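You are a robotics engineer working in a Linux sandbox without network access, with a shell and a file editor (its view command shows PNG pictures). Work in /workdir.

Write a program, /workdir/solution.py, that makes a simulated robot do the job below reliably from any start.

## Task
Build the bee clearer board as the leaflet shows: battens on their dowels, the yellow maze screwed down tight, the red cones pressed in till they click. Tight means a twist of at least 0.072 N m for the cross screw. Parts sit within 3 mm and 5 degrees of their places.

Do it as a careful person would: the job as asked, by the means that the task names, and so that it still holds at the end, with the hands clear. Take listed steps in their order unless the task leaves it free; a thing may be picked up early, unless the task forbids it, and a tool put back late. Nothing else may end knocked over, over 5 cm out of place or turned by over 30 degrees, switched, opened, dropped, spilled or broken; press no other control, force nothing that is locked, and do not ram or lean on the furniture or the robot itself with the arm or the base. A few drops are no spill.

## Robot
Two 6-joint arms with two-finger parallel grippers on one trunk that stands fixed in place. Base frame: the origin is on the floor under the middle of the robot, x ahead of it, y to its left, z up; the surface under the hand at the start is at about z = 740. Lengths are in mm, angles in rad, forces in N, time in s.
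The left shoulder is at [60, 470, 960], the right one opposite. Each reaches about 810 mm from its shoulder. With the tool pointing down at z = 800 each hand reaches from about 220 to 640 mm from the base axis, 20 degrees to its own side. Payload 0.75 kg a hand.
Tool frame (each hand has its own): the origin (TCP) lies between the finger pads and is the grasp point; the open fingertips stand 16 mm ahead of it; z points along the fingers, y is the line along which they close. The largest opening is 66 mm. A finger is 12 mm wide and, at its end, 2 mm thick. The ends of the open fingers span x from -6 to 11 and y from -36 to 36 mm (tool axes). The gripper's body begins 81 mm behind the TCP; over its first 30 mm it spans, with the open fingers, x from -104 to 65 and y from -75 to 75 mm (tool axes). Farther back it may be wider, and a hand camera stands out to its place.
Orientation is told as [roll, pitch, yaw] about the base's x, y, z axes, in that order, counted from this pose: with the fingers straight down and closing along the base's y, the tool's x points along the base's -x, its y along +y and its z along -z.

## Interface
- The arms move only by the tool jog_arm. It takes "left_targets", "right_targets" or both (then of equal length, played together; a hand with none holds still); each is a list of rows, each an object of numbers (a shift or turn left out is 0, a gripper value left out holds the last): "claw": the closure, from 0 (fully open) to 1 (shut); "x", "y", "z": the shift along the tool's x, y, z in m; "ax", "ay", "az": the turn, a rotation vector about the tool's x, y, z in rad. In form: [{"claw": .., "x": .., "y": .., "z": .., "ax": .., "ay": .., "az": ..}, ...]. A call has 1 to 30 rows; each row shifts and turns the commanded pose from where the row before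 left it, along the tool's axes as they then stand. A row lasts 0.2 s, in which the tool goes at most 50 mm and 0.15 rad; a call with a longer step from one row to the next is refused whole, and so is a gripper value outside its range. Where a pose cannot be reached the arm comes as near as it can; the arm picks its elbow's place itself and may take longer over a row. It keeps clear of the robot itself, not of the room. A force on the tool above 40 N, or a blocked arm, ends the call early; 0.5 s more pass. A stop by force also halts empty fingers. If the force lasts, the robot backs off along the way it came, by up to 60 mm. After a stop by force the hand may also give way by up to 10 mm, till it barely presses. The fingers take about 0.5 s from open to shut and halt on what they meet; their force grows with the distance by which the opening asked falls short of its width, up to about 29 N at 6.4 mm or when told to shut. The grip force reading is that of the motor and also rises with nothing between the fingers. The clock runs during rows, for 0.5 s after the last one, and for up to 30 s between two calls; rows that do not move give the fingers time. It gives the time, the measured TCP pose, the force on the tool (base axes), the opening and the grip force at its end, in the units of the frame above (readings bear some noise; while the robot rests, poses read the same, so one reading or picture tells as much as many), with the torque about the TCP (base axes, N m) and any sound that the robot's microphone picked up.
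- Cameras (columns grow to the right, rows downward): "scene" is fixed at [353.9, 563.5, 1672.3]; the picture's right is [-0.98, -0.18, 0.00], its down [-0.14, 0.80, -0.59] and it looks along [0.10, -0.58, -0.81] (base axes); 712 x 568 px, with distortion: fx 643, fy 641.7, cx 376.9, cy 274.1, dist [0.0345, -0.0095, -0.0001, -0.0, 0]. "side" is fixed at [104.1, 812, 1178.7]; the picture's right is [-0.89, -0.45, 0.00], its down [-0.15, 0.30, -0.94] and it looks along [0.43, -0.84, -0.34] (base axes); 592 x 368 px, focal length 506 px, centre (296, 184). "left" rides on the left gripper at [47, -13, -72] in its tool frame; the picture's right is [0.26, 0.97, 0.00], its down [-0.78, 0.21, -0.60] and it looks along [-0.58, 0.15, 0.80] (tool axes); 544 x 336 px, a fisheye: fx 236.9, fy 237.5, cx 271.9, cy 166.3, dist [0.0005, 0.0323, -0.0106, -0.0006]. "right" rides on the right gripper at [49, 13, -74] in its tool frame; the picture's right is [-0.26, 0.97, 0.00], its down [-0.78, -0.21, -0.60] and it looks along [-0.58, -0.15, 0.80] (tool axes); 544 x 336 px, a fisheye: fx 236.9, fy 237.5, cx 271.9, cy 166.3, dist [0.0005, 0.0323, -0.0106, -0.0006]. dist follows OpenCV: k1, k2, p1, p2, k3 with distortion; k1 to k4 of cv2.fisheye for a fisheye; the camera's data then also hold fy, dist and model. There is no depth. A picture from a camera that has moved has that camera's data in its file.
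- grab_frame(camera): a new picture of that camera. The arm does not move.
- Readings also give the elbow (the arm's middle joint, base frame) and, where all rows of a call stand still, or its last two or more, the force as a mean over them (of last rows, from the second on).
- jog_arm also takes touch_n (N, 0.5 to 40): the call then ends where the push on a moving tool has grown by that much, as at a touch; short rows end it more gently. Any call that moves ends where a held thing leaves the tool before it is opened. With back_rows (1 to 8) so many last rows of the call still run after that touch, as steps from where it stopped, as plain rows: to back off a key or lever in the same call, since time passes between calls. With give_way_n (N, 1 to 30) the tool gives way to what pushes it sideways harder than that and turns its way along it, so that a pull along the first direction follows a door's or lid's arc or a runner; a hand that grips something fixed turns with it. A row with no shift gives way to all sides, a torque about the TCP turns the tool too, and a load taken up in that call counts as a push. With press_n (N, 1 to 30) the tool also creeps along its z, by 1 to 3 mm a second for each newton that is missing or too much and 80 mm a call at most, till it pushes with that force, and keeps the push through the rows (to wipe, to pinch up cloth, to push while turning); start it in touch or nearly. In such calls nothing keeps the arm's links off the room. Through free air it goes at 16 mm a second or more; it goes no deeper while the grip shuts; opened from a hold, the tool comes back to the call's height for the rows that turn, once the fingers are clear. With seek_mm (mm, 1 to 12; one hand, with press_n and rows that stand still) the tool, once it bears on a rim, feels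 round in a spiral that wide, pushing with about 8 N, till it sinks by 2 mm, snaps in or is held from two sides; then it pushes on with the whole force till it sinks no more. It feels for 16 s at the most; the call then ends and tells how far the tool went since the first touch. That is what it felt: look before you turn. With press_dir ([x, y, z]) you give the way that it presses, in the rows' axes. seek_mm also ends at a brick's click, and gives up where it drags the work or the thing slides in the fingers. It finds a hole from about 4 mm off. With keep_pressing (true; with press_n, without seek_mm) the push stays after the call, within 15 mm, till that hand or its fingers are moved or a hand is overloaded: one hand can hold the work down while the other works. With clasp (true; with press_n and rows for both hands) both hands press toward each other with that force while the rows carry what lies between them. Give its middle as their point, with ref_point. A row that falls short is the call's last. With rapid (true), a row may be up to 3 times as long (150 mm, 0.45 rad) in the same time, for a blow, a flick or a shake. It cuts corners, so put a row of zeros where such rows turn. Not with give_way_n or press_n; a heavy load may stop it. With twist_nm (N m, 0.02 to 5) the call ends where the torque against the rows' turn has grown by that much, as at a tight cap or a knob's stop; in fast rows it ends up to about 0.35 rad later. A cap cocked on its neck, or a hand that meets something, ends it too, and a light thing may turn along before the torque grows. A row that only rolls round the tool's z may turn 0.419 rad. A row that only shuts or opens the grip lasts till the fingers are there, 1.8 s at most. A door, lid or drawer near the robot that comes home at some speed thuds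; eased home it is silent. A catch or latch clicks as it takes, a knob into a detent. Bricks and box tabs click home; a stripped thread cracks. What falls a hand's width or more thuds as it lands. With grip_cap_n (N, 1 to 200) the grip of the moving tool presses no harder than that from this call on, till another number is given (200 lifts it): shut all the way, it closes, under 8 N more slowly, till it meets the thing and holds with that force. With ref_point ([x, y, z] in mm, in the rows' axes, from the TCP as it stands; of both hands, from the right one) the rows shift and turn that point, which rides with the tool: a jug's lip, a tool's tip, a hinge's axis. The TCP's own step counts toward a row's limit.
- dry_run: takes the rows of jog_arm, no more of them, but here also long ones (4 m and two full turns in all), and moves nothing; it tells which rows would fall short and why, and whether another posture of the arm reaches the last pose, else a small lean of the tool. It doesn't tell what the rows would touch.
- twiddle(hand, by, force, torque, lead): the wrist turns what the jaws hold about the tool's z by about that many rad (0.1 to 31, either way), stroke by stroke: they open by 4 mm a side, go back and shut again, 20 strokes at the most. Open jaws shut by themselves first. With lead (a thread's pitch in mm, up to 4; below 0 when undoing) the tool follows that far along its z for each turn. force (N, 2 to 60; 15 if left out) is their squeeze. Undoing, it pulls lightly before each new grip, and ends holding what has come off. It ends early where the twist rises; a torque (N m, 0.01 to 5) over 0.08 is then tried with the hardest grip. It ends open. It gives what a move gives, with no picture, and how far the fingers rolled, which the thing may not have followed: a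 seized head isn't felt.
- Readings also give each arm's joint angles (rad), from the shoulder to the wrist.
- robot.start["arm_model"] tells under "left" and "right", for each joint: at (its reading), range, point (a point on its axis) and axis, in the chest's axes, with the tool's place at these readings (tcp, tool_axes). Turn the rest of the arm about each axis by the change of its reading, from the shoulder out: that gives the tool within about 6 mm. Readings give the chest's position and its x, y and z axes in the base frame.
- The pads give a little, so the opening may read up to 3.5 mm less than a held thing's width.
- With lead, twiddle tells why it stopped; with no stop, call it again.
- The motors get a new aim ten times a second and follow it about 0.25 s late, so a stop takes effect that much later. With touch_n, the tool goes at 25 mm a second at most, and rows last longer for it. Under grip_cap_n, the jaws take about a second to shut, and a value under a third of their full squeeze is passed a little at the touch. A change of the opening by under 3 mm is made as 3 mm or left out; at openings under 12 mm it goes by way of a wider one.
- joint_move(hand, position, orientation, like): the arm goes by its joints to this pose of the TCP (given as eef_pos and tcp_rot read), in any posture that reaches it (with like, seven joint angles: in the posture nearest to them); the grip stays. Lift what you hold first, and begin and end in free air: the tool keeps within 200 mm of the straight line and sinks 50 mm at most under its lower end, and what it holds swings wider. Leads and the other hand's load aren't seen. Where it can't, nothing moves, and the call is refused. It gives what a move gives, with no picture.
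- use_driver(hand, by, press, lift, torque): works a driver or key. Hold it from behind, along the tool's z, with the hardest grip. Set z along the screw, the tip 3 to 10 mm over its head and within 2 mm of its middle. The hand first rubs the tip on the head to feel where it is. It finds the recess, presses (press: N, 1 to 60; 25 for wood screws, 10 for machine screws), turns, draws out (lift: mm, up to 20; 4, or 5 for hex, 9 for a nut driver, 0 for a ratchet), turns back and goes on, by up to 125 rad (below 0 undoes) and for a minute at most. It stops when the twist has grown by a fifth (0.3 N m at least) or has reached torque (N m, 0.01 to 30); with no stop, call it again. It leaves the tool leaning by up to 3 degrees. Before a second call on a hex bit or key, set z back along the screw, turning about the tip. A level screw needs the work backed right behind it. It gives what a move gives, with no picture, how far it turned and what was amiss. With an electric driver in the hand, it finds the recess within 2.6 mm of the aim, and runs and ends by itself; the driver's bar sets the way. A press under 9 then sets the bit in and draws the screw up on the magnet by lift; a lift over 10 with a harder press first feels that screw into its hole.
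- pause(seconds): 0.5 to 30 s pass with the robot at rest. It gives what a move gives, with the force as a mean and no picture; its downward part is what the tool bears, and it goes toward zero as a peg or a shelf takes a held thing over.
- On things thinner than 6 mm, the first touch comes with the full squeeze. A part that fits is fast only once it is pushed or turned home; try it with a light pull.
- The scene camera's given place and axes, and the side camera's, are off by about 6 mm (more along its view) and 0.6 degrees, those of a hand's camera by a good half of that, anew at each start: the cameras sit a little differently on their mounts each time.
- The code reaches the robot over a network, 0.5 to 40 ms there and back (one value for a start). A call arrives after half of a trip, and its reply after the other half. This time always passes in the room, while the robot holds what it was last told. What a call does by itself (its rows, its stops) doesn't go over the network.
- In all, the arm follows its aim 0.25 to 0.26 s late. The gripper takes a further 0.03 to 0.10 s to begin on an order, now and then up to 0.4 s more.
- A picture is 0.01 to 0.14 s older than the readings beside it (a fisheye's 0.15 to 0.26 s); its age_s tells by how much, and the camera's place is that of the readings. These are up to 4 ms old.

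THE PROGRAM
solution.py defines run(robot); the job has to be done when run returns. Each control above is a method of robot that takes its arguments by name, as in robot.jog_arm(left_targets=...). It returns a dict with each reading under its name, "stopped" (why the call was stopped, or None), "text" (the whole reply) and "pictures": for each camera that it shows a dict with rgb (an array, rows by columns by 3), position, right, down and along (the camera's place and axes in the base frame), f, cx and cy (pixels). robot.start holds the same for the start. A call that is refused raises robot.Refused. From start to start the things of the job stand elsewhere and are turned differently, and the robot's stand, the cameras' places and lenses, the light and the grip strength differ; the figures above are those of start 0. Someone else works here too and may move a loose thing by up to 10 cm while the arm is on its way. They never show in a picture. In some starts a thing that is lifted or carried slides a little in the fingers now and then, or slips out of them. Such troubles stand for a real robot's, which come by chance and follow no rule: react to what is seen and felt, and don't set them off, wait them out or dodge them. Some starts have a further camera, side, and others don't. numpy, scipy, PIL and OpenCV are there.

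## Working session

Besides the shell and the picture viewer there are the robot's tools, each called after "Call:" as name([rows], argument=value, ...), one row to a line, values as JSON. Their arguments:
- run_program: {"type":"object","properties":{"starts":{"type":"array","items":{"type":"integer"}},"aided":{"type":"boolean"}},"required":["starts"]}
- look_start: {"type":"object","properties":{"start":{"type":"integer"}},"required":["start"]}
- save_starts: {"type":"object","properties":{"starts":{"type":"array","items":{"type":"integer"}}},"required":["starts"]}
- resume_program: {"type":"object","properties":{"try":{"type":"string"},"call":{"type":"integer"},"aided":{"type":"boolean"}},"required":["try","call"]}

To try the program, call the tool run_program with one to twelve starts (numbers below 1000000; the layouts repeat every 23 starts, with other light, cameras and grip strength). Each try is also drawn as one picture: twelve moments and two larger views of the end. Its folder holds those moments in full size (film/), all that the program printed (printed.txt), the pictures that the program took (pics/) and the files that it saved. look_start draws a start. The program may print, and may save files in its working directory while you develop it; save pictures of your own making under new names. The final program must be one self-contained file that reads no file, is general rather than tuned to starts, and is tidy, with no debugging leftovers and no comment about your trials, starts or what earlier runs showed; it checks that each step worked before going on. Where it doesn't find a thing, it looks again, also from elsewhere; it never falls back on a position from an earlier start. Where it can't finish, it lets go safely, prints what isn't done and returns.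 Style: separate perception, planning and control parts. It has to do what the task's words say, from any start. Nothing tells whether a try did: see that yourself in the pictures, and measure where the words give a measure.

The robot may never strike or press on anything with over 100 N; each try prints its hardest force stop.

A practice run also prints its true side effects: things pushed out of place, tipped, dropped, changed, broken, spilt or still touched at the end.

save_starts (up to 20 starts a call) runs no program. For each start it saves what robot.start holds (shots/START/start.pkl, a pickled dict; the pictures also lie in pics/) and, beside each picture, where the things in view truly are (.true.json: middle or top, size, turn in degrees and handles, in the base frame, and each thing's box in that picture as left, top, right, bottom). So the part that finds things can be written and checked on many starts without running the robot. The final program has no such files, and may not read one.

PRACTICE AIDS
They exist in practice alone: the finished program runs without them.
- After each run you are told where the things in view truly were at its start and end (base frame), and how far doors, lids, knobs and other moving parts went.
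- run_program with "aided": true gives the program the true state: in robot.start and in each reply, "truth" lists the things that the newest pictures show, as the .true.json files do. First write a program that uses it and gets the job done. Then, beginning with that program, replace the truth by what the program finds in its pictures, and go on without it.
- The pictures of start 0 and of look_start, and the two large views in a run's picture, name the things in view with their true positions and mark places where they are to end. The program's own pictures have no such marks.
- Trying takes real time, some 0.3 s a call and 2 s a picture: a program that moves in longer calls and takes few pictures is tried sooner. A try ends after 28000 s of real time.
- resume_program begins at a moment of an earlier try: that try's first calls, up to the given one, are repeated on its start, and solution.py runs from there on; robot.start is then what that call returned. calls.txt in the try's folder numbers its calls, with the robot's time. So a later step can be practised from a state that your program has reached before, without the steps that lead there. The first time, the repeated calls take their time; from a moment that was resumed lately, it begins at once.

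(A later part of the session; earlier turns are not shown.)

```bash
cd /workdir && cat src/50_plan*
```

```text
# ======================================================================================
# Planning: free room and reach
# ======================================================================================

def box_points(low, high, step):
    """Points on a box's faces."""
    axes = [np.linspace(a, b, int(np.ceil((b - a) / step)) + 1) for a, b in zip(low, high)]
    points = np.stack(np.meshgrid(*axes), -1).reshape(-1, 3)
    return points[(np.isclose(points, low) | np.isclose(points, high)).any(1)]


@functools.cache
def outline_points(shape):
    return np.concatenate([box_points(low, high, 12) for low, high in shape.blocks])


@functools.cache
def hand_points(opening):
    """Points on the hand in the tool's axes, and the room that each of them wants to spare."""
    fingers = np.concatenate(Fingers(opening).hulls(12)[:2] + Fingers(opening).hulls(2)[2:])
    body = np.concatenate([box_points((-104, -75, -111), (65, 75, -81), 18),
                           box_points((36, -34, -100), (66, 34, -64), 15),
                           box_points((-45, -45, -240), (45, 45, -111), 45)])
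    return np.concatenate([fingers, body]), np.r_[np.zeros(len(fingers)), np.full(len(body), 6.0)]


class Room:
    """The table top and all that stands on it or next to it."""

    WALL_GAP = 25.0

    def __init__(self):
        self.things = []
        self.front, self.right = 0.0, -1000.0       # the table's edges
        self.trunk = Part(Lump((-400, -700, 0), (205, 700, 840)), pose())

    def of(self, shape):
        return [thing for thing in self.things if thing.shape is shape]

    def gaps(self, points, ignore=()):
        """How far each point is from the nearest thing, the table aside."""
        gaps = points[:, 1] - (self.right - self.WALL_GAP)
        for thing in self.things + [self.trunk]:
            if thing in ignore:
                continue
            local, blocks = apply(inverse(thing.frame), points), thing.shape.blocks
            near = np.all((local > blocks[:, 0].min(0) - 60) & (local < blocks[:, 1].max(0) + 60), 1)
            if near.any():
                beyond = np.maximum(blocks[:, None, 0] - local[near], local[near] - blocks[:, None, 1])
                distances = norm(np.maximum(beyond, 0)) + np.minimum(beyond.max(-1), 0)
                gaps[near] = np.minimum(gaps[near], distances.min(0))
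        return np.minimum(gaps, 60)

    def hand_gap(self, tool, opening, ignore=()):
        points, spare = hand_points(round(opening))
        points = apply(tool, points)
        return (np.minimum(self.gaps(points, ignore), points[:, 2] - TABLE) - spare).min()

    def part_gap(self, part, frame, ignore=()):
        return self.gaps(apply(frame, outline_points(part.shape)), [part, *ignore]).min()

    def on_table(self, points, margin):
        return np.all(points[..., :2] > (self.front + margin, self.right + margin), -1)


def strain(arm, tools):
    """How ill tool poses suit an arm; infinite for those out of its reach."""
    q, span = arm.model.postures(tools)
    swivel, bend, roll = np.abs(q[..., 3]), q[..., 4], np.abs(q[..., 5])
    excess = np.stack([(span - 553) / 20, (290 - span) / 30, (0.6 - bend) / 0.17, (bend - 1.7) / 0.17,
                       (swivel - 0.4) / 0.8, (roll - 2.2) / 0.28], -1)
    return np.where(excess.max(-1) > 2.15, np.inf, np.square(np.maximum(excess, 0)).sum(-1))


def crowding(gap):
    """The cost of a gap between the fingers and their neighbours; a light brush is allowed."""
    return np.inf if gap < -3 else max(2.5 - gap, 0) ** 2 / 2


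def looking_at(arm, point, distance, turn=0.0):
    """An easy tool pose from which the hand's camera sees the point, or None."""
    heading = heading_of(point - arm.shoulder)
    outward = rot_z(heading)
    axes = [outward @ rot_y(-lean) @ rot_z(turn) @ DOWN for lean in deg(np.arange(-20, 50, 5))]
    tools = np.array([pose(point - own @ (np.array([48, 0, -74]) + distance * unit(np.array([-0.45, 0, 0.9]))), own)
                      for own in axes])
    costs = strain(arm, tools) + 4 * (1 + tools[:, 2, 2]) + np.where(tools[:, 2, 3] < TABLE + 90, np.inf, 0)
    return tools[costs.argmin()] if np.isfinite(costs.min()) else None


def route(arm, goal, room, load):
    """Joint angles that lead to the goal, with the shoulder lifted on the way as far as is needed."""
    ignore = [] if load is None else [load]

    def gap(q):
        tool = arm.model.tool(q)
        hand = room.hand_gap(tool, arm.opening, ignore)
        if load is None:
            return hand
        points = apply(tool @ load.local, outline_points(load.shape))
        return min(hand, room.gaps(points, ignore).min(), points[:, 2].min() - TABLE)

    steps = 3 + int(np.abs(goal - arm.q) @ (600, 600, 500, 200, 200, 150) / 35)
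    wanted = min(15, gap(arm.q) - 2, gap(goal) - 2) if steps < 6 else 15
    best = (-np.inf, None)
    for lift in (0, 0.03, 0.06, 0.1, 0.15, 0.22, 0.3):
        ends = np.array([arm.q, goal]) - lift * np.eye(6)[1]
        least = min(map(gap, np.linspace(*ends, steps)))
        best = max(best, (least - 20 * lift, lift))
        if least >= wanted:
            break
    return [goal] if best[1] == 0 else [*(np.array([arm.q, goal]) - best[1] * np.eye(6)[1]), goal]


# ======================================================================================
# Planning: grips and moves
# ======================================================================================

Grip = collections.namedtuple("Grip", "tool opening cost")        # the tool in the part's axes
Move = collections.namedtuple("Move", "cost arm grip target")


def fingertips_at(point, axes):
    """The tool pose at which the fingertips' lowest corner is level with the point."""
    corner = 5.5 * abs(axes[2, 0]) * EZ
    return pose(point + corner - axes @ (Fingers.PAD_MIDDLE, 0, Fingers.TIP), axes)


def batten_grips(batten, insets=(44,)):
    """Grips across a batten, with the camera over the nearer end."""
    return [Grip(fingertips_at(rot_z(turn) @ (inset - batten.half, 0, 3.5), tool_axes(turn, deg(lean))),
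                 opening, ((lean - 10) / 18) ** 2 + (inset - insets[0]) / 40 + (32 - opening) / 6)
            for turn in (0, np.pi) for lean in range(-30, 51, 10) for inset in insets
            for opening in (32, 26)]


def maze_grips():
    return [Grip(fingertips_at(np.array([x, 0, 2.5]), tool_axes(turn, deg(lean))), 65,
                 (lean / 18) ** 2 + abs(x) / 20)
            for turn in (0, np.pi) for lean in range(-30, 41, 10) for x in (0, -10, 10)]


def screw_grips():
    return [Grip(fingertips_at(-0.8 * EZ, tool_axes(turn, deg(lean))), 20, (lean / 18) ** 2)
            for turn in circle(24) for lean in range(0, 46, 4)]


def standing_cone_grips():
    """Grips from above that bring the fingertips down on the flange."""
    return [Grip(fingertips_at((Cone.FLANGE + 1.0) * EZ, tool_axes(turn, deg(lean))), 44, (lean / 8) ** 2)
            for turn in circle(24) for lean in range(0, 21, 4)]


def lying_cone_grip(turn, lean, roll=0.0, cost=0.0):
    """A grip on the band. With turn pi the camera is on the tip's side."""
    axes = rot_z(roll) @ rot_y(-Cone.LYING_TILT) @ tool_axes(turn, lean)
    return Grip(pose(10.5 * EZ - axes @ Fingers.PAD, axes), 46, cost)


def carrying_cone_grips():
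    return [lying_cone_grip(turn, deg(lean), deg(roll), (lean / 25) ** 2 + (roll / 12) ** 2)
            for turn in (0, np.pi) for lean in range(-40, 51, 10) for roll in range(-30, 31, 10)]


def righting_cone_grips():
    """Grips from the tip's side, so that the cone can be swung upright."""
    return [lying_cone_grip(np.pi, deg(50)), lying_cone_grip(0, deg(-40), cost=1.0)]


def lying_cone(point, heading):
    """A cone that lies with its band over a point of a level face, the tip towards heading."""
    axes = rot_z(heading) @ rot_y(Cone.LYING_TILT)
    return pose(point + Cone.LYING_HEIGHT * EZ - 10 * axes[:, 2] * (1, 1, 0), axes)


def teetering_cone(point, heading, tilt):
    """A cone on its collar's rim, from where it falls upright."""
    axes = rot_z(heading) @ rot_y(tilt)
    return pose(point + Cone.COLLAR * axes[:, 2] + 12.4 * np.sin(tilt) * EZ, axes)


def best_move(arms, room, part, grips, targets, extra=None, start=None, accept=None):
    """The easiest way for one of the arms to take the part to one of the targets, or None.

    Extra adds a cost to each target; accept may turn a target down; start replaces the part's pose.
    """
    start, targets = part.frame if start is None else start, np.array(targets)
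    tools = np.array([grip.tool for grip in grips])
    costs = np.full((len(arms), len(grips), len(targets)), np.inf)
    for a, arm in enumerate(arms):
        taking = strain(arm, start @ tools) + [grip.cost for grip in grips]
        for g in np.argsort(taking)[:min(np.isfinite(taking).sum(), 60)]:
            taking[g] += crowding(room.hand_gap(start @ tools[g], grips[g].opening, [part]))
            if np.isfinite(taking[g]):
                costs[a, g] = taking[g] + strain(arm, targets @ tools[g])
    costs += 0 if extra is None else np.array(extra)
    best, accepted = Move(np.inf, None, None, None), {}
    for index in np.argsort(costs, axis=None)[:600]:
        a, g, t = np.unravel_index(index, costs.shape)
        if costs[a, g, t] >= best.cost - 0.2:
            break
        if t not in accepted:
            accepted[t] = accept is None or accept(targets[t])
        if not accepted[t]:
            continue
        cost = costs[a, g, t] + crowding(room.hand_gap(targets[t] @ tools[g], grips[g].opening, [part]))
        if cost < best.cost:
            best = Move(cost, arms[a], grips[g], targets[t])
    return best if best.arm is not None else None


def two_handed_grips(arms, room, batten, target):
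    """A grip near each end of a long batten that also suits its target, or None."""
    chosen = {}
    for arm in arms:
        side = np.sign(arm.shoulder[1] * batten.frame[1, 0])
        own = [grip for grip in batten_grips(LONG, (44, 70, 110)) if grip.tool[0, 3] * side > 0]
        move = best_move([arm], room, batten, own, [target])
        if move is None:
            return None
        chosen[arm] = move.grip
    return chosen


def free_spots(room, board, radius, part):
    """Points on the table or on the board that have so much free room round them."""
    spots = np.stack(np.meshgrid(np.arange(room.front, 700, 18), np.arange(room.right, 520, 18), [TABLE]), -1)
    spots = spots[room.on_table(spots, radius + 10)]
    local = apply(inverse(board.frame), spots)[:, :2]
    features = np.array(Board.CONE_HOLES + [(x, 0) for x in (0, -Board.PEG, Board.PEG)])
    on_board = (np.all(np.abs(local) < Board.HALF - radius - 10, 1)
                & (norm(local[:, None] - features).min(1) > radius + 8))
    spots[on_board, 2] += Board.THICK
    gaps = np.where(on_board, room.gaps(spots + 3 * EZ, [part, board]), room.gaps(spots + 3 * EZ, [part]))
    return spots[gaps > radius]


def upright_strain(arms, points):
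    """How ill it suits the better arm to reach the points from straight above."""
    costs = []
    for arm in arms:
        tools = np.array([fingertips_at(point, tool_axes(heading_of(point - arm.shoulder)))
                          for point in points])
        costs.append(strain(arm, tools))
    return np.min(costs, 0)


def righting_move(arms, room, cone, spots, extra, start=None):
    """A move that swings a lying cone upright onto one of the spots, or None."""
    start = cone.frame if start is None else start
    extra = extra + norm(spots - start[:3, 3]) / 100
    best = np.argsort(extra)[:12]
    targets = [teetering_cone(spot, heading, deg(16)) for spot in spots[best] for heading in circle(18)]
    return best_move(arms, room, cone, righting_cone_grips(), targets, np.repeat(extra[best], 18), start)


def cone_move(arms, fitter, room, board, cone):
    """The next move for a lying cone: upright for the arm that is to fit it, else to where that can be done."""
    spots = free_spots(room, board, 24, cone)
    extra = upright_strain([fitter], spots)
    move = righting_move(arms, room, cone, spots, extra)
    if move is not None and move.cost < 6:
        return move
    beds = np.array([lying_cone(spot, heading) for spot in free_spots(room, board, 40, cone)
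                     for heading in circle(12)])
    ease = np.min([strain(arm, beds @ grip.tool) + grip.cost
                   for arm in arms for grip in righting_cone_grips()], 0)
    ease += norm(beds[:, :3, 3] - cone.frame[:3, 3]) / 150 + norm(beds[:, :2, 3] - fitter.shoulder[:2]) / 300
    best = np.argsort(ease)[:400]

    def can_be_righted(bed):
        then = righting_move(arms, room, cone, spots, extra, bed)
        return then is not None and then.cost < 4

    return best_move(arms, room, cone, carrying_cone_grips(), beds[best], ease[best], accept=can_be_righted) or move
```

```bash
cd /workdir && cat src/60_control* src/65_sight*
```

```text
# ======================================================================================
# Control: moving the soft arms
# ======================================================================================

class Arm:
    """One arm's readings, its last command, and how far its joints lag behind a command.

    Friction leaves each joint some play round the middle of its lag. A command therefore leads
    the wanted angle by that middle, and by the play in the direction of travel.
    """

    PLAY = np.array([0.0055, 0.011, 0.0045, 0.002, 0.0015, 0.005])
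    STIFFNESS = np.array([300, 300, 200, 45, 45, 20]) * 1000.0
    LEAST_STEP = np.array([0.003, 0.003, 0.003, 0.0008, 0.0008, 0.003])

    def __init__(self, hand, start):
        self.hand = hand
        self.kinematics = Kinematics(start["arm_model"][hand], np.array(start["chest position"]))
        self.model, self.shoulder = ArmModel(self.kinematics), self.kinematics.shoulder
        self.read(start)
        self.aim, self.lag = self.q.copy(), np.zeros(6)

    def read(self, reply):
        weights = np.array([10, 10, 10, 3000, 3000, 3000])
        q = self.kinematics.joints(reply[self.hand + "_joint angles"])
        miss = weights * twist_between(self.kinematics.forward(q), told_tool_pose(reply, self.hand))
        jacobian = weights[:, None] * self.kinematics.jacobian(q)
        self.q = q + np.linalg.solve(jacobian.T @ jacobian + 3000 ** 2 * np.eye(6), jacobian.T @ miss)
        self.opening = reply[self.hand + "_gripper_width"]
        self.force = np.array(reply[self.hand + "_force"])

    @property
    def tool(self):
        return self.model.tool(self.q)

    frame = tool                            # as the carrier of a part

    def commands_for(self, path):
        """The aims that make the joints follow a path, and their last directions of travel."""
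        aims, heading, turning_point = [], np.zeros(6), self.q
        for q in path:
            moves = np.abs(q - turning_point) > 0.0007
            heading = np.where(moves, np.sign(q - turning_point), heading)
            turning_point = np.where(moves, q, turning_point)
            aims.append(q + self.lag + heading * self.PLAY)
        return aims, heading

    def rows_for(self, aims):
        """The rows that take the command through these aims."""
        poses = [self.kinematics.forward(aim) for aim in [self.aim] + aims]
        steps = [inverse(a) @ b for a, b in zip(poses, poses[1:])]
        self.aim = aims[-1]
        return [dict(zip(("x", "y", "z", "ax", "ay", "az"),
                         map(float, np.r_[step[:3, 3] / 1000, rotvec(step[:3, :3])])))
                for step in steps]

    def learn_lag(self, before, heading):
        """Learns from a move through free air that began at the angles before."""
        stuck = (self.q - before) * heading < 0.0004
        surprise = self.aim - self.q - heading * self.PLAY - self.lag
        trust = np.where(stuck | (np.abs(self.q - before).max() > 0.1), 0.8, 0.5)
        self.lag = self.lag + np.abs(heading) * trust * surprise

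    def pressing(self, q, force):
        """The angles to ask for, so that the tool stays at q and pushes with this force."""
        return q + self.kinematics.jacobian(q)[:3].T @ force / self.STIFFNESS

    def circling(self, q, radii):
        """A path on which the wrist alone leads the tool round its place at q."""
        sideways = self.kinematics.jacobian(q)[:2, 3:]
        upright = np.vstack([sideways, 150 * self.kinematics.jacobian(q)[5, 3:]])
        to_joints = np.linalg.solve(upright.T @ upright + 400 * np.eye(3), sideways.T)
        return [q + np.r_[0, 0, 0, to_joints @ (radius * rot_z(1.1 * k)[:2, 0])]
                for k, radius in enumerate(radii)]

    def misses(self, goal, points):
        """How far points that ride on the tool are from where the goal has them."""
        return apply(goal, points) - apply(self.tool, points)

    def correction(self, goal, points):
        """The angles that mend a small miss; its last part is left to the finer wrist."""
        tool = self.tool
        weights = np.vstack([np.diag([1, 1, 0.6]) @ carried(tool[:3, 3], point)[:3] / np.sqrt(len(points))
                             for point in apply(tool, points)] + [np.eye(6)[3:] * [[50], [50], [100]]])
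        miss = weights @ twist_between(tool, goal)
        jacobian = weights @ self.kinematics.jacobian(self.q + self.model.errors[:6])
        used = np.ones(6, bool)
        for least in (self.LEAST_STEP * [1, 1, 1, 0, 0, 0], self.LEAST_STEP, None):
            step, part = np.zeros(6), jacobian[:, used]
            step[used] = np.linalg.solve(part.T @ part + 30 * np.eye(used.sum()), part.T @ miss)
            if least is not None:
                used &= np.abs(step) >= least
        return self.q + step

    def joints_for(self, tool):
        q = self.model.joints_for(tool)
        if q is None:
            raise Mishap(f"the {self.hand} arm cannot reach {tool[:3, 3].round()}")
        return q


class Mishap(Exception):
    """A step went otherwise than planned; it may be tried again."""


class Rig:
    """Moves the arms, alone or together, and takes their pictures."""

    ROW_SHIFT, ROW_TURN, ROWS = 36.0, 0.11, 30

    def __init__(self, robot):
        self.robot = robot
        self.arms = {hand: Arm(hand, robot.start) for hand in HANDS}
        self.reply = robot.start

    def call(self, control, **arguments):
        self.reply = getattr(self.robot, control)(**arguments)
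        for arm in self.arms.values():
            arm.read(self.reply)
        return self.reply

    def send(self, rows, **options):
        """Sends rows for one or both arms. Returns why they were stopped, or None."""
        for first in range(0, len(next(iter(rows.values()))), self.ROWS):
            targets = {arm.hand + "_targets": own[first:first + self.ROWS] for arm, own in rows.items()}
            stopped = self.call("jog_arm", **targets, **options)["stopped"]
            if stopped:
                for arm in rows:
                    arm.aim = arm.q + arm.lag
                return stopped
        return None

    def follow(self, paths, free=True, opening=None, **options):
        """Leads arms along joint paths of equal length; free says that nothing is in the way."""
        rows, before, headings, aims = {}, {}, {}, {}
        for arm, path in paths.items():
            aims[arm], headings[arm] = arm.commands_for(path)
        lead_in = int(np.ceil(max(
            self._rows_needed([arm.kinematics.forward(q) for q in (arm.aim, own[0])]) / 1.2
            for arm, own in aims.items())))
        for arm, own in aims.items():
            own = list(np.linspace(arm.aim, own[0], lead_in + 1)[1:-1]) + own + own[-1:]
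            rows[arm], before[arm] = arm.rows_for(own), arm.q
            if opening is not None:
                rows[arm][0]["claw"] = 1 - opening / Fingers.WIDEST
        stopped = self.send(rows, **options)
        if stopped:
            raise Mishap(stopped)
        for arm in paths if free else ():
            arm.learn_lag(before[arm], headings[arm])

    def _fractions(self, length, speed):
        """Eased fractions of a way that is so many full rows long."""
        count = int(np.ceil(length / speed)) + (2 if length > 0.15 else 0)
        steps = np.minimum(np.minimum(np.arange(count) + 0.5, np.arange(count)[::-1] + 0.5), 2.0)
        return np.cumsum(steps) / steps.sum() if count else np.ones(1)

    def _rows_needed(self, poses):
        twists = np.array([twist_between(a, b) for a, b in zip(poses, poses[1:])])
        return len(twists) * max(norm(twists[:, :3]).max() / self.ROW_SHIFT,
                                 norm(twists[:, 3:]).max() / self.ROW_TURN)

    def _joint_paths(self, legs, speed):
        """Paths of equal length for legs (from, to) of each arm."""
        length = max(max(self._rows_needed([arm.kinematics.forward(q) for q in np.linspace(*leg, 9)]),
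                         np.abs(leg[1] - leg[0]).max() / 0.2) for arm, leg in legs.items())
        fractions = self._fractions(length, speed)
        return {arm: [a + f * (b - a) for f in fractions] for arm, (a, b) in legs.items()}

    def swing(self, goals, speed=1.0, **options):
        """Moves arms by their joints to the given angles."""
        self.follow(self._joint_paths({arm: (arm.q, goal) for arm, goal in goals.items()}, speed), **options)

    def swing_through(self, arm, stations, speed=1.0, **options):
        legs = zip([arm.q] + stations, stations)
        self.follow({arm: [q for leg in legs for q in self._joint_paths({arm: leg}, speed)[arm]]}, **options)

    def glide(self, goals, speed=1.0, **options):
        """Moves tools in straight lines to the given poses; two of them keep their distance."""
        length = max(self._rows_needed([arm.tool, goal]) for arm, goal in goals.items())
        start, end = (np.mean([tool[:3, 3] for tool in tools], 0)
                      for tools in ([arm.tool for arm in goals], goals.values()))
        paths = {}
        for arm, goal in goals.items():
            tool = arm.tool
            turn = twist_between(tool, goal)[3:]
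            lever, last_lever = tool[:3, 3] - start, rot(-turn) @ (goal[:3, 3] - end)
            paths[arm] = [arm.joints_for(pose(
                start + f * (end - start) + rot(f * turn) @ (lever + f * (last_lever - lever)),
                rot(f * turn) @ tool[:3, :3])) for f in self._fractions(length, speed)]
        self.follow(paths, **options)

    def trace(self, arm, tools, rows_each=3):
        """Leads a tool that touches something through a few poses that lie close together."""
        stations = [arm.joints_for(tool) for tool in tools]
        legs = zip([arm.q] + stations, stations)
        self.follow({arm: [q for leg in legs for q in np.linspace(*leg, rows_each + 1)[1:]]}, free=False)

    def settle(self, goals, across=0.7, height=1.2, points=None, tries=6):
        """Mends what is left of a move until points on the tools are at their goals."""
        points = points or dict.fromkeys(goals, [Fingers.TIP * EZ])
        for _ in range(tries):
            misses = {arm: arm.misses(goal, points[arm]) for arm, goal in goals.items()}
            off = [arm for arm, miss in misses.items()
                   if norm(miss[:, :2]).max() > across or abs(miss[:, 2].mean()) > height]
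            if not off:
                return
            self.swing({arm: arm.correction(goals[arm], points[arm]) for arm in off})

    def set_opening(self, arms, opening, **options):
        rows = {}
        for arm in arms:
            rows[arm] = arm.rows_for([arm.q + arm.lag] * 2) + [{"claw": 1 - opening / Fingers.WIDEST}, {}]
        return self.send(rows, **options)

    def look(self, arm):
        picture = self.robot.grab_frame(camera=arm.hand)["pictures"][arm.hand]
        view = View(picture, arm.tool @ arm.model.mount)
        view.hide_fingers(arm.tool, arm.opening)
        return view
# ======================================================================================
# Control: looking
# ======================================================================================

class Sight:
    """Looks through the hand cameras and keeps the things' poses up to date."""

    IN_HAND = np.array([1.5, 0.6, 1.0, 0.02, 0.04, 0.015])
    IN_BOTH_HANDS = np.array([1.5, 0.6, 1.0, 0.02, 0.004, 0.004])

    def __init__(self, rig, room):
        self.rig, self.room = rig, room
        self.board = Part(BOARD, None)
        self.calibration = Calibration({hand: arm.model for hand, arm in rig.arms.items()}, self.board)

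    def board_was_touched(self):
        self.calibration.board_may_have_moved(2.0, 0.006)

    def board_in(self, arm, view):
        """The board's pose as this hand will meet it."""
        others = [thing for thing in self.room.things if thing is not self.board]
        assembly = Assembly([thing for thing in others if thing.seat is not None])
        loose = [thing for thing in others if thing.seat is None]
        for distance, turn in ((0.3, 0.001), (8.0, 0.03)):
            self.calibration.board_may_have_moved(distance, turn)
            fit = self.calibration.see_board(arm.hand, arm.q, view, assembly, loose)
            note("board", view, fit, self.board.frame)  # DEV
            if fit.good():
                return fit.frame
        raise Mishap("the board is not seen where it was")

    def _fit(self, view, part, start, prior, pivot):
        lever = carried(pivot, start[:3, 3])
        others = [thing for thing in self.room.things if thing is not part]
        fit = best_fit(view, part.shape, [start] * 3, lever @ prior @ lever.T, others)
        note(part.shape.name, view, fit, start)  # DEV
        if not fit.good(0.6, 10) or fit.weakest < 0.3:
            raise Mishap(f"the {part.shape.name} is not seen where it was")
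        return fit.frame

    def resting(self, arm, view, part, across=2.5, turn=0.03):
        """The pose of a part that lies about where it is thought to."""
        pivot = arm.tool[:3, 3] * (1, 1, 0) + part.frame[2, 3] * EZ
        turn *= 4 if part.shape is CONE else 1
        prior = spread(across, 0.5, 0.02 if part.shape is CONE else 0.004, turn)
        if part.shape is CONE:
            pivot = part.frame[:3, 3]
        prior += self.calibration.doubt(arm.hand, arm.q, pivot)
        return squared_up(part.shape, self._fit(view, part, part.frame, prior, pivot))

    def held(self, arm, view, hold):
        """Measures how a held part lies in this hand."""
        axes = np.kron(np.eye(2), arm.tool[:3, :3])
        deviations = self.IN_BOTH_HANDS if len(hold.arms) == 2 else self.IN_HAND
        for widening in (1, 4):
            prior = axes @ np.diag((widening * deviations) ** 2) @ axes.T
            try:
                frame = self._fit(view, hold.part, hold.expected(arm), prior, apply(arm.tool, Fingers.PAD))
            except Mishap:
                if widening > 1:
                    raise
            else:
                return hold.regrip(arm, inverse(frame) @ arm.tool)

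    def off_seat(self, arm, view, part, seat):
        """How far across and how far above its seat each hole of a part lies."""
        seated = self.board_in(arm, view) @ seat
        prior = spread(1.2, 2.5, 0.08 if part.shape is CONE else 2.5 / norm(part.shape.holes).max(), 0.01)
        frame = self._fit(view, part, seated, prior, seated[:3, 3])
        part.frame = self.board.frame @ seat @ inverse(seated) @ frame
        misses = apply(frame, part.shape.holes) - apply(seated, part.shape.holes)
        return norm(misses[:, :2]), misses[:, 2]
```

```bash
cd /workdir && cat src/70_hands* dev/lib.py dev/ex.py; cat lay.py mont.py
```

```text
# ======================================================================================
# Control: taking, carrying and fitting parts
# ======================================================================================

class Hold:
    """A part in one hand or in both, with each tool's pose in the part's axes."""

    def __init__(self, part, grips):
        self.part, self.arms = part, list(grips)
        self.grips = {arm: grip.tool for arm, grip in grips.items()}
        self.opening = min(grip.opening for grip in grips.values())
        self.widths = {arm: arm.opening for arm in grips}
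        part.carrier, part.seat = self.arms[0], None
        self.regrip(self.arms[0], self.grips[self.arms[0]])

    def regrip(self, arm, grip):
        self.grips[arm] = grip
        self.part.local = inverse(self.grips[self.arms[0]])

    def expected(self, arm):
        """The part's pose by this hand's grip, and in line with the other hand if that holds it too."""
        frame, pivot = arm.tool @ inverse(self.grips[arm]), apply(arm.tool, Fingers.PAD)
        for other in set(self.arms) - {arm}:
            assumed, actual = (unit(apply(tool, Fingers.PAD) - pivot) for tool in (frame @ self.grips[other], other.tool))
            frame = pose(pivot, rot(np.cross(assumed, actual))) @ shifted(frame, -pivot)
        return frame

    def tools(self, frame):
        """The tools' poses that bring the part to this pose."""
        return {arm: frame @ grip for arm, grip in self.grips.items()}

    def slipped(self):
        return [arm for arm, width in self.widths.items() if arm.opening < 0.55 * width]


def all_raised(tools, height):
    return {arm: raised(tool, height) for arm, tool in tools.items()}


class Hands:
    """The basic things that the hands do with parts."""

    HOVER, LIFT, CARRYING_SPEED = 38.0, 32.0, 0.7

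    def __init__(self, rig, room, sight):
        self.rig, self.room, self.sight = rig, room, sight
        self.hold = None

    def travel(self, arm, tool, opening=None):
        """Takes a tool to a pose, over whatever is in the way."""
        load = self.hold.part if self.hold and arm in self.hold.arms else None
        stations = route(arm, arm.joints_for(tool), self.room, load)
        self.rig.swing_through(arm, stations, self.CARRYING_SPEED if load else 1.0, opening=opening)
        note("travel", len(stations), twist_between(tool, arm.tool) * [1, 1, 1, 1e3, 1e3, 1e3])  # DEV

    def rise(self, arms, height):
        self.rig.glide({arm: raised(arm.tool, height) for arm in arms})

    def park(self, arm):
        """Moves a hand up and aside, out of the other's way."""
        rest = pose(arm.shoulder * (0, 0.9, 0) + (370, 0, 960), DOWN)
        if norm(arm.tool[:3, 3] - rest[:3, 3]) > 30:
            self.travel(arm, rest)

    def make_room_for(self, arms):
        for arm in self.rig.arms.values():
            if arm not in arms:
                self.park(arm)

    def reach_round(self, part, grips):
        """Brings open fingers round a part, having looked at it from close by."""
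        self.make_room_for(grips)
        expected = {arm: part.frame @ grip.tool for arm, grip in grips.items()}
        for arm, grip in grips.items():
            self.travel(arm, raised(expected[arm], self.HOVER), grip.opening)
        frames = {}
        for arm in grips:
            view = self.rig.look(arm)
            frames[arm] = (self.sight.resting(arm, view, part) if part.seat is None
                           else self.sight.board_in(arm, view) @ part.seat)
        goals = {arm: frames[arm] @ grip.tool for arm, grip in grips.items()}
        if any(norm(arm.misses(goal, [np.zeros(3)])[0, :2]) > 3 for arm, goal in goals.items()):
            self.rig.glide(all_raised(goals, 24))
        self.rig.glide(all_raised(goals, 7))
        self.rig.glide(goals, free=False)
        self.rig.settle(goals, 1.1, 1.1, tries=4)
        note("reached", [twist_between(arm.tool, goal) * [1, 1, 1, 1e3, 1e3, 1e3] for arm, goal in goals.items()])  # DEV

    def shut_on(self, arms, shape):
        self.rig.set_opening(arms, 0, grip_cap_n=20 if shape is CONE else 200)
        note("shut", [arm.opening for arm in arms], [self.rig.reply[a.hand + "_gripper_force"] for a in arms])  # DEV
        if not all(shape.GRIPPED[0] < arm.opening < shape.GRIPPED[1] for arm in arms):
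            raise Mishap(f"the fingers did not close on the {shape.name}")

    def take(self, part, grips):
        self.reach_round(part, grips)
        self.shut_on(grips, part.shape)
        self.hold = Hold(part, grips)
        self.rise(grips, self.LIFT)
        self.check_hold()

    def check_hold(self):
        if self.hold.slipped():
            raise Mishap(f"the {self.hold.part.shape.name} slipped from the fingers")

    def carry(self, frame):
        """Takes the held part to a pose."""
        tools = self.hold.tools(frame)
        if len(tools) == 1:
            self.travel(*tools.popitem())
        else:
            start = self.hold.part.frame
            height = max(start[2, 3], frame[2, 3], TABLE + Board.THICK + Board.DOWEL_HEIGHT + 14)
            for station in (raised(start, height - start[2, 3]), raised(frame, height - frame[2, 3])):
                self.rig.glide(self.hold.tools(station), self.CARRYING_SPEED)
            self.rig.glide(tools)
        self.check_hold()

    def release(self, carrier=None):
        """Opens the fingers and draws them up."""
        hold, self.hold = self.hold, None
        hold.part.ride(carrier)
        self.rig.set_opening(hold.arms, hold.opening)
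        self.rise(hold.arms, self.HOVER)

    def put_down(self, frame, carrier=None):
        """Sets the held part down at a pose and lets go of it."""
        hold = self.hold
        self.carry(raised(frame, 22))
        for arm in hold.arms:
            self.sight.held(arm, self.rig.look(arm), hold)
        self.rig.glide(hold.tools(raised(frame, 6)))
        self.rig.glide(hold.tools(raised(frame, -0.7)), free=False)
        note("put", twist_between(frame, hold.part.frame) * [1, 1, 1, 1e3, 1e3, 1e3])  # DEV
        self.release(carrier)
        hold.part.frame = frame
        self.sight.board_was_touched()

    def _aim(self, seat):
        """Looks at the held part and the board. Returns the tools' poses that seat the part."""
        hold, goals = self.hold, {}
        for arm in hold.arms:
            view = self.rig.look(arm)
            self.sight.held(arm, view, hold)
            goals[arm] = self.sight.board_in(arm, view) @ seat @ hold.grips[arm]
        return goals

    def _mating_points(self):
        """For each hand the points of the held part that it has to aim, in its tool's axes."""
        points = {arm: apply(inverse(grip), self.hold.part.shape.holes) for arm, grip in self.hold.grips.items()}
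        if len(points) == 1:
            return points
        return {arm: own[[norm(own).argmin()]] for arm, own in points.items()}

    def mate(self, seat, depth):
        """Lowers the held part onto its seat on the board; it has to slide in by depth."""
        hold = self.hold
        self.carry(raised(self.sight.board.frame @ seat, depth + 14))
        goals = self._aim(seat)
        for attempt in range(6):
            self.rig.glide(all_raised(goals, depth + 3.5))
            goals, points = self._aim(seat), self._mating_points()

            def heights():
                return {arm: -arm.misses(goals[arm], points[arm])[:, 2].mean() for arm in hold.arms}

            self.rig.settle(all_raised(goals, depth + 3), 0.55, 1.5, points)
            note("over", [arm.misses(goals[arm], points[arm]) for arm in hold.arms])  # DEV
            self.rig.glide(all_raised(goals, depth - 7), 0.1, free=False)
            note("down", [arm.misses(goals[arm], points[arm]) for arm in hold.arms], [a.force for a in hold.arms])  # DEV
            self.sight.board_was_touched()
            if max(heights().values()) > depth - 3:
                radii = [0.6, 1, 1.3, 1.5] + [1.6] * 5 + [2.2] * 6 + [1.5, 0.7, 0]
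                self.rig.follow({arm: arm.circling(arm.joints_for(raised(goals[arm], depth - 7)), radii)
                                 for arm in hold.arms}, free=False)
                note("circled", [arm.misses(goals[arm], points[arm]) for arm in hold.arms], [a.force for a in hold.arms])  # DEV
            self.check_hold()
            if max(heights().values()) <= depth - 3:
                self.rig.glide(all_raised(goals, -2), 0.15, free=False)
                note("home", [arm.misses(goals[arm], points[arm]) for arm in hold.arms], [a.force for a in hold.arms])  # DEV
                return goals
            self.rig.glide(all_raised(goals, depth + 8))
        raise Mishap(f"the {hold.part.shape.name} does not go onto its seat")

    def lap_in(self, seat):
        """Lowers a short batten onto its dowels, the end under the camera first.

        Its shoulders have less play than the dowels' chamfers allow for. So each end is landed on
        its dowel's top well clear of them, and then slid against them till it drops.
        """
        hold, (arm,) = self.hold, self.hold.arms
        near, far = sorted(SHORT.holes, key=lambda hole: norm(hole - hold.grips[arm][:3, 3]))
        along, outward = unit(far - near), np.sign(seat[0, 3]) * seat[0, :3]

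        def offset(ahead, near_out, near_up, far_out, far_up):
            turn = rot(np.cross(along, (far_out - near_out) * outward + (far_up - near_up) * EZ) / norm(far - near))
            return pose(near + ahead * along + near_out * outward + near_up * EZ - turn @ near, turn)

        aside = offset(0, 27, 24, 27, 24)
        self.carry(self.sight.board.frame @ seat @ aside)
        for attempt in range(4):
            self.rig.glide(hold.tools(self.sight.board.frame @ seat @ aside)) if attempt else None
            seated = self._aim(seat)[arm] @ inverse(hold.grips[arm])
            points = self._mating_points()

            def tool(*offsets):
                return seated @ offset(*offsets) @ hold.grips[arm]

            def state():  # DEV
                m = apply(inverse(seated) @ hold.part.frame, np.array([near, far])) - (near, far)  # DEV
                return np.c_[m @ along, m @ outward, m[:, 2]], arm.force  # DEV

            self.rig.glide({arm: tool(1.8, 1.8, 17, 2.2, 21)})
            self.rig.glide({arm: tool(1.8, 1.8, 12, 2.2, 16)})
            self.rig.settle({arm: tool(1.8, 1.8, 12, 2.2, 16)}, 0.9, 1.5, points)
            note("over", state())  # DEV
            self.rig.trace(arm, [tool(1.8, 1.8, 5.5, 2.2, 11)], 4)
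            note("landed", state())  # DEV
            self.rig.trace(arm, [tool(-3, -3, 4.5, 2.2, 10), tool(0, 0, 3, 2.2, 8)], 4)
            note("slid", state())  # DEV
            self.sight.board_was_touched()
            self.check_hold()
            if apply(inverse(seated) @ hold.part.frame, near)[2] - near[2] < 6:
                self.rig.trace(arm, [tool(0, 0, 2.5, 2.2, 4), tool(0, 0, 1.5, -2, 1), tool(0, 0, 0.5, -6, -2),
                                     tool(0, 0, -1.5, 0, -6)], 4)
                note("home", state())  # DEV
                return
            self.rig.glide({arm: tool(0, 0, 24, 0, 24)})
        raise Mishap("the short batten does not go onto its dowels")
import glob,sys,pickle,time,os
sys.path.insert(0,'/workdir');sys.path.insert(0,'/workdir/dev')
for _f in sorted(glob.glob('/workdir/src/*.py')): exec(compile(open(_f).read(),_f,'exec'),globals())
np.set_printoptions(precision=2,suppress=True,linewidth=170)
from mont import mont
class Rec:
    """records all calls to log.pkl (appended)"""
    def __init__(s,robot):
        s.r=robot;s.start=robot.start;s.Refused=robot.Refused;s.f=open('log.pkl','wb');s.n=0
        pickle.dump(('start',{},robot.start),s.f)
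    def __getattr__(s,name):
        def f(**k):
            s.n+=1
            r=getattr(s.r,name)(**k);pickle.dump((name,k,r),s.f);s.f.flush();return r
        return f
    def note(s,name,**k): pickle.dump(('note:'+name,k,None),s.f);s.f.flush()
def readlog(d):
    out=[];f=open(glob.glob(f'/workdir/runs/{d}*/log.pkl')[0],'rb')
    while True:
        try: out.append(pickle.load(f))
        except EOFError: return out
def start(s): return pickle.load(open(f'/workdir/shots/{s}/start.pkl','rb'))
def draw(view,fits=(),scale=1):
    im=np.clip(view.rgb,0,255).astype(np.uint8)[:,:,::-1].copy();im[view.usable==0]=im[view.usable==0]//2+(40,0,40)
    im=cv2.resize(im,None,fx=scale,fy=scale,interpolation=cv2.INTER_CUBIC)
    for f in fits:
        if not hasattr(f,'search'): continue
        for u,ok in zip(f.search.pixels,f.on_edge): cv2.circle(im,tuple(np.rint((u+0.5)*scale-0.5).astype(int)),1,(0,200,0) if ok else (255,0,255),-1)
    return im
def logpics(run):
    L=readlog(run);out=[];last=None
    for n,k,r in L:
        if r is not None and r.get('time_s') is not None: last=r
        if n=='grab_frame': out.append((k['camera'],r['pictures'][k['camera']],last))
    return L[0][2],out
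STATE={'k':0}
def note(label,*a):
    x=STATE.get('x');n=(x.robot.n+x.calls0) if x else 0
    if a and isinstance(a[0],View):
        view,fit=a[0],(a[1] if len(a)>1 else None);os.makedirs('v',exist_ok=True);STATE['k']+=1;k=STATE['k']
        cv2.imwrite(f'v/{k:03d}{label[:6].replace(" ","")}.jpg',draw(view,[fit] if fit else []),[1,93])
        a=(f'#{k}',)+(('%.2f %d w%.2f'%(fit.support,fit.found,fit.weakest),twist_between(a[2],fit.frame)*[1,1,1,1e3,1e3,1e3]) if fit else ())
    def f(v):
        if isinstance(v,np.ndarray): return '('+' '.join('%.1f'%u for u in v.ravel())+')'
        if isinstance(v,(list,tuple)): return ' '.join(map(f,v))
        return '%.2f'%v if isinstance(v,float) else str(v)
    with open('log.txt','a') as o: print(f'[{n}]',label,f(a),file=o)
SHARED=dict(BOARD=BOARD,MAZE=MAZE,CONE=CONE,SCREW=SCREW,BLOCK=BLOCK,LONG=LONG,SHORT=SHORT)
def dump(o,path):
    class P(pickle.Pickler):
        def persistent_id(s,v): return next((k for k,u in SHARED.items() if u is v),None)
    with open(path,'wb') as f: P(f).dump(o)
def undump(path):
    class U(pickle.Unpickler):
        def persistent_load(s,k): return SHARED[k]
    return U(open(path,'rb')).load()
from lib import *
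import lib
class X:
    """experiment harness: aided start, calibrated arms, checkpoints"""
    def __init__(s,robot):
        s.robot=Rec(robot);s.rig=Rig(s.robot);s.L,s.R=s.rig.arms['left'],s.rig.arms['right'];st=robot.start
        s.room=Room();s.sight=Sight(s.rig,s.room);s.hands=Hands(s.rig,s.room,s.sight);s.board=s.sight.board;s.cal=s.sight.calibration
        s.truth0=st['truth'];b=[t for t in st['truth'] if t['name']=='clearer board'][0]
        s.board.frame=flat_pose(b['centre'][0],b['centre'][1],749,deg(b['yaw']+180));s.room.things.append(s.board)
        s.cal.board_may_have_moved(2,0.01);s.room.front=b['centre'][0]-280;s.room.right=b['centre'][1]-480
        for h,a in s.rig.arms.items(): a.model.mount,f=find_camera_mount(st['pictures'][h],told_tool_pose(st,h),66)
        for t in st['truth']:
            sh={'long batten':LONG,'short batten':SHORT,'escape maze':MAZE}.get(t['name'])
            if sh: s.room.things.append(Part(sh,flat_pose(*t['centre'][:2],740,deg(t['yaw']))))
        s.calls0=0;lib.STATE['x']=s
    def save(s,name):
        r=s.robot;s.robot=s.rig.robot=None;c=s.calls0;s.calls0+=r.n
        dump(s,name+'.ck');open('checkpoints.txt','a').write(f'{name} {s.calls0}\n');s.calls0=c;s.robot=s.rig.robot=r
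    @staticmethod
    def load(path,robot):
        s=undump('/workdir/runs/'+path+'.ck');s.robot=s.rig.robot=Rec(robot);lib.STATE['x']=s
        for a in (s.L,s.R): a.shoulder=a.kinematics.shoulder
        return s
    def calibrate(s):
        s.hands.park(s.L);s.hands.park(s.R);B=s.board.frame
        for a in (s.R,s.L):
            sg=1 if a is s.L else -1
            for (x,y,d,turn) in ((150,0,300,0),(170,60,220,0.7),(200,-20,200,-0.7),(120,30,190,0),(240,70,220,1.2)):
                P=looking_at(a,apply(B,(sg*x,y,0)),d,turn)
                if P is None: continue
                s.hands.travel(a,P);s.sight.board_in(a,s.rig.look(a))
            s.hands.park(a)
    def text(s):
        r=s.rig.reply;return ' | '.join(l for l in r['text'].split('\n') if not l.startswith(('left','right','chest','time_s')))
    def cone(s,a,c):
        c=np.array([*c,740.]);s.hands.travel(a,looking_at(a,c,190));v=s.rig.look(a)
        f=max([fit_shape(v,CONE,lying_cone(c,k),spread(6,1.5,0.03,0.25)) for k in circle(12)],key=lambda f:f.found*f.support);note('cone',v,f,f.frame)
        p=Part(CONE,squared_up(CONE,f.frame));s.room.things.append(p);return p
import json,glob,numpy as np,cv2,pickle
from mont import mont
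def things(s):
    T={}
    for f in glob.glob(f'shots/{s}/pics/*.true.json'):
        for t in json.load(open(f))['things']:
            T[(t['name'],tuple(t['centre']))]=t
    return list(T.values())
if __name__=='__main__':
    ims=[]
    for s in range(24):
        im=np.full((330,640,3),255,np.uint8)
        P=lambda x,y:(int(300-y*0.45),int(330-(x-100)*0.45))
        for y in (470,-470): cv2.circle(im,P(60,y),int(0.45*300),(200,200,200));cv2.circle(im,P(60,y),int(0.45*600),(200,200,200))
        for t in things(s):
            c=t['centre'];a=np.radians(t['yaw']);L,W,_=t['size']
            u=np.array([np.cos(a),np.sin(a)]);v=np.array([-u[1],u[0]])
            col={'escape cone':(0,0,255),'escape maze':(0,200,200),'stubby screwdriver':(255,0,0),'clearer board':(0,0,0)}.get(t['name'],(0,100,200))
            if t['name']=='escape cone': cv2.circle(im,P(*c[:2]),8,col,2 if t['tilt']>30 else -1);continue
            pts=np.array([P(*(c[:2]+u*L/2*i+v*W/2*j)) for i,j in((1,1),(1,-1),(-1,-1),(-1,1))])
            cv2.polylines(im,[pts],True,col,1)
            for h in t.get('handles',[]): cv2.circle(im,P(*h[:2]),5,col,-1)
        cv2.putText(im,str(s),(5,20),0,0.7,(0,0,0),2);cv2.rectangle(im,(0,0),(639,329),0)
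        ims.append(im)
    mont(ims,'v/a.png',4,0.78)
    for s in range(40):
        st=pickle.load(open(f'shots/{s}/start.pkl','rb'))
        T=things(s)
        b=[t for t in T if t['name']=='clearer board'][0]
        print(s,len(T),b['centre'],b['size'],b['yaw'],list(st['pictures']),st['pictures']['scene']['position'],st['pictures']['scene']['rgb'].shape[:2],st['pictures']['scene']['f'],st['pictures']['left']['rgb'].shape[:2],st['pictures']['left']['f'],st['pictures']['left'].get('model'))
    print(set((t['name'],tuple(t['size']),round(t['tilt']/10)) for s in range(40) for t in things(s)))
import sys,cv2,numpy as np
def mont(files,out,cols=3,scale=1.0):
    ims=[cv2.imread(f) if isinstance(f,str) else f for f in files]
    ims=[cv2.resize(i,None,fx=scale,fy=scale,interpolation=cv2.INTER_CUBIC if scale>1 else cv2.INTER_AREA) for i in ims]
    h=max(i.shape[0] for i in ims);w=max(i.shape[1] for i in ims)
    rows=(len(ims)+cols-1)//cols
    M=np.zeros((rows*h,cols*w,3),np.uint8)
    for k,i in enumerate(ims):
        M[(k//cols)*h:(k//cols)*h+i.shape[0],(k%cols)*w:(k%cols)*w+i.shape[1]]=i
        if isinstance(files[k],str): cv2.putText(M,files[k][-28:],((k%cols)*w+3,(k//cols)*h+12),0,0.42,(0,255,255),1)
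    cv2.imwrite(out,M)
if __name__=='__main__':
    mont(sys.argv[4:],sys.argv[1],int(sys.argv[2]),float(sys.argv[3]))
```

```bash
cd /workdir && python lay.py | cut -c1-220 | head -45; python mont.py v/b.png 2 1 start0/pics/000_scene.png start0/pics/000_right.png start0/pics/000_left.png start0/pics/000_side.png
```

```text
0 11 [553.0, -135.0, 753.0] [520.0, 210.0, 26.0] -91.0 ['scene', 'right', 'left', 'side'] [ 353.9  563.5 1672.3] (568, 712) 643.0 (336, 544) 236.9 fisheye
1 12 [529.0, -199.0, 753.0] [520.0, 210.0, 26.0] -90.0 ['scene', 'right', 'left', 'side'] [-883.4 1282.5 1953.3] (568, 712) 793.8 (336, 544) 236.9 fisheye
2 10 [643.0, -78.0, 753.0] [520.0, 210.0, 26.0] -95.0 ['scene', 'right', 'left', 'side'] [-424.6 1562.  2214.7] (568, 712) 793.8 (336, 544) 236.9 fisheye
3 10 [576.0, -89.0, 753.0] [520.0, 210.0, 26.0] -98.0 ['scene', 'right', 'left', 'side'] [-305.6  982.3 2038.1] (568, 712) 793.8 (336, 544) 236.9 fisheye
4 12 [580.0, -128.0, 753.0] [520.0, 210.0, 26.0] -97.0 ['scene', 'right', 'left', 'side'] [-7.0000e-01 -5.9820e+02  1.6602e+03] (568, 712) 558.1 (336, 544) 236.9 fisheye
5 12 [528.0, -142.0, 753.0] [520.0, 210.0, 26.0] -91.0 ['scene', 'right', 'left', 'side'] [ 229.4  446.2 1727.6] (568, 712) 507.1 (336, 544) 236.9 fisheye
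6 11 [543.0, -186.0, 753.0] [520.0, 210.0, 26.0] -94.0 ['scene', 'right', 'left', 'side'] [ -88.7 1643.6 2236.9] (568, 712) 793.8 (336, 544) 236.9 fisheye
7 11 [606.0, -136.0, 753.0] [520.0, 210.0, 26.0] -93.0 ['scene', 'right', 'left', 'side'] [ -49.5  967.4 2196.7] (568, 712) 793.8 (336, 544) 236.9 fisheye
8 11 [602.0, -91.0, 753.0] [520.0, 210.0, 26.0] -87.0 ['scene', 'right', 'left', 'side'] [ -11.7  808.  1759.7] (568, 712) 793.8 (336, 544) 236.9 fisheye
9 13 [527.0, -192.0, 753.0] [520.0, 210.0, 26.0] -91.0 ['scene', 'right', 'left', 'side'] [ 692.2  554.9 1493.8] (568, 712) 648.0 (336, 544) 236.9 fisheye
10 11 [528.0, -138.0, 753.0] [520.0, 210.0, 26.0] -90.0 ['scene', 'right', 'left', 'side'] [-635.7  827.7 1888.9] (568, 712) 793.8 (336, 544) 236.9 fisheye
11 11 [566.0, -145.0, 753.0] [520.0, 210.0, 26.0] -92.0 ['scene', 'right', 'left', 'side'] [ 282.7  747.3 1426.7] (568, 712) 616.0 (336, 544) 236.9 fisheye
12 11 [548.0, -142.0, 753.0] [520.0, 210.0, 26.0] -93.0 ['scene', 'right', 'left', 'side'] [ 793.3  652.3 1468.4] (568, 712) 535.3 (336, 544) 236.9 fisheye
13 11 [575.0, -118.0, 753.0] [520.0, 210.0, 26.0] -89.0 ['scene', 'right', 'left', 'side'] [ -47.6  687.8 1856.8] (568, 712) 793.8 (336, 544) 236.9 fisheye
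14 11 [547.0, -130.0, 753.0] [520.0, 210.0, 26.0] -89.0 ['scene', 'right', 'left', 'side'] [ 165.3  438.6 1736.4] (568, 712) 614.3 (336, 544) 236.9 fisheye
15 10 [634.0, -95.0, 753.0] [520.0, 210.0, 26.0] -91.0 ['scene', 'right', 'left', 'side'] [ -26.4  781.9 1771.3] (568, 712) 793.8 (336, 544) 236.9 fisheye
16 12 [539.0, -126.0, 753.0] [520.0, 210.0, 26.0] -93.0 ['scene', 'right', 'left', 'side'] [-564.4  837.4 2077.1] (568, 712) 793.8 (336, 544) 236.9 fisheye
17 11 [610.0, -84.0, 753.0] [520.0, 210.0, 26.0] -93.0 ['scene', 'right', 'left', 'side'] [-292.9  698.3 2290.5] (568, 712) 793.8 (336, 544) 236.9 fisheye
18 11 [591.0, -100.0, 753.0] [520.0, 210.0, 26.0] -90.0 ['scene', 'right', 'left', 'side'] [ 156.6  731.6 1437.3] (568, 712) 631.6 (336, 544) 236.9 fisheye
19 11 [557.0, -132.0, 753.0] [520.0, 210.0, 26.0] -96.0 ['scene', 'right', 'left', 'side'] [ 237.6  541.5 1639.1] (568, 712) 592.1 (336, 544) 236.9 fisheye
20 11 [636.0, -79.0, 753.0] [520.0, 210.0, 26.0] -92.0 ['scene', 'right', 'left', 'side'] [ 251.8  820.8 1396.2] (568, 712) 650.6 (336, 544) 236.9 fisheye
21 10 [640.0, -91.0, 753.0] [520.0, 210.0, 26.0] -91.0 ['scene', 'right', 'left', 'side'] [ -77.   917.7 1714.8] (568, 712) 793.8 (336, 544) 236.9 fisheye
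22 11 [571.0, -150.0, 753.0] [520.0, 210.0, 26.0] -89.0 ['scene', 'right', 'left', 'side'] [-404.2 1675.4 2050.4] (568, 712) 793.8 (336, 544) 236.9 fisheye
23 13 [553.0, -136.0, 753.0] [520.0, 210.0, 26.0] -91.0 ['scene', 'right', 'left', 'side'] [ 123.7  499.6 1669.9] (568, 712) 707.4 (336, 544) 236.9 fisheye
24 12 [529.0, -199.0, 753.0] [520.0, 210.0, 26.0] -90.0 ['scene', 'right', 'left', 'side'] [-395.   836.7 2026.1] (568, 712) 793.8 (336, 544) 236.9 fisheye
25 10 [643.0, -78.0, 753.0] [520.0, 210.0, 26.0] -95.0 ['scene', 'right', 'left', 'side'] [ 857.9  420.3 1748. ] (568, 712) 500.2 (336, 544) 236.9 fisheye
26 10 [576.0, -89.0, 753.0] [520.0, 210.0, 26.0] -98.0 ['scene', 'right', 'left', 'side'] [ 183.9  422.  1707.5] (568, 712) 522.6 (336, 544) 236.9 fisheye
27 11 [580.0, -128.0, 753.0] [520.0, 210.0, 26.0] -97.0 ['scene', 'right', 'left', 'side'] [  -8.1 1153.3 2127.1] (568, 712) 793.8 (336, 544) 236.9 fisheye
28 11 [528.0, -142.0, 753.0] [520.0, 210.0, 26.0] -91.0 ['scene', 'right', 'left', 'side'] [-166.   600.6 1906.6] (568, 712) 754.5 (336, 544) 236.9 fisheye
29 11 [543.0, -186.0, 753.0] [520.0, 210.0, 26.0] -94.0 ['scene', 'right', 'left', 'side'] [ -43.  1155.6 2043.8] (568, 712) 793.8 (336, 544) 236.9 fisheye
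30 10 [606.0, -136.0, 753.0] [520.0, 210.0, 26.0] -93.0 ['scene', 'right', 'left', 'side'] [-487.6  834.5 2049.8] (568, 712) 793.8 (336, 544) 236.9 fisheye
31 11 [602.0, -91.0, 753.0] [520.0, 210.0, 26.0] -87.0 ['scene', 'right', 'left', 'side'] [ 255.4  501.  1660.4] (568, 712) 601.7 (336, 544) 236.9 fisheye
32 11 [527.0, -192.0, 753.0] [520.0, 210.0, 26.0] -91.0 ['scene', 'right', 'left', 'side'] [  53.   862.3 1686.6] (568, 712) 793.8 (336, 544) 236.9 fisheye
33 11 [528.0, -137.0, 753.0] [520.0, 210.0, 26.0] -90.0 ['scene', 'right', 'left', 'side'] [-198.6 1238.8 1760.7] (568, 712) 793.8 (336, 544) 236.9 fisheye
34 11 [566.0, -145.0, 753.0] [520.0, 210.0, 26.0] -91.0 ['scene', 'right', 'left', 'side'] [-318.7  998.  2034.3] (568, 712) 793.8 (336, 544) 236.9 fisheye
35 12 [548.0, -142.0, 753.0] [520.0, 210.0, 26.0] -93.0 ['scene', 'right', 'left', 'side'] [ 797.5 -744.2 1561.5] (568, 712) 566.9 (336, 544) 236.9 fisheye
36 13 [575.0, -118.0, 753.0] [520.0, 210.0, 26.0] -89.0 ['scene', 'right', 'left', 'side'] [ 794.8 -729.3 1532. ] (568, 712) 571.4 (336, 544) 236.9 fisheye
37 13 [547.0, -130.0, 753.0] [520.0, 210.0, 26.0] -89.0 ['scene', 'right', 'left', 'side'] [ 824.6 -525.2 1735.4] (568, 712) 609.1 (336, 544) 236.9 fisheye
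38 10 [634.0, -95.0, 753.0] [520.0, 210.0, 26.0] -91.0 ['scene', 'right', 'left', 'side'] [-362.   866.4 2071.9] (568, 712) 793.8 (336, 544) 236.9 fisheye
39 11 [539.0, -126.0, 753.0] [520.0, 210.0, 26.0] -93.0 ['scene', 'right', 'left', 'side'] [ -91.3  646.9 1969.1] (568, 712) 780.2 (336, 544) 236.9 fisheye
{('escape cone', (36.0, 36.0, 52.0), 11), ('cross screw', (9.0, 9.0, 20.0), 0), ('stubby screwdriver', (95.0, 36.0, 33.0), 0), ('leaflet', (420.0, 193.0, 265.0), 0), ('short batten', (210.0, 20.0, 18.0), 0), ('escape maz
```

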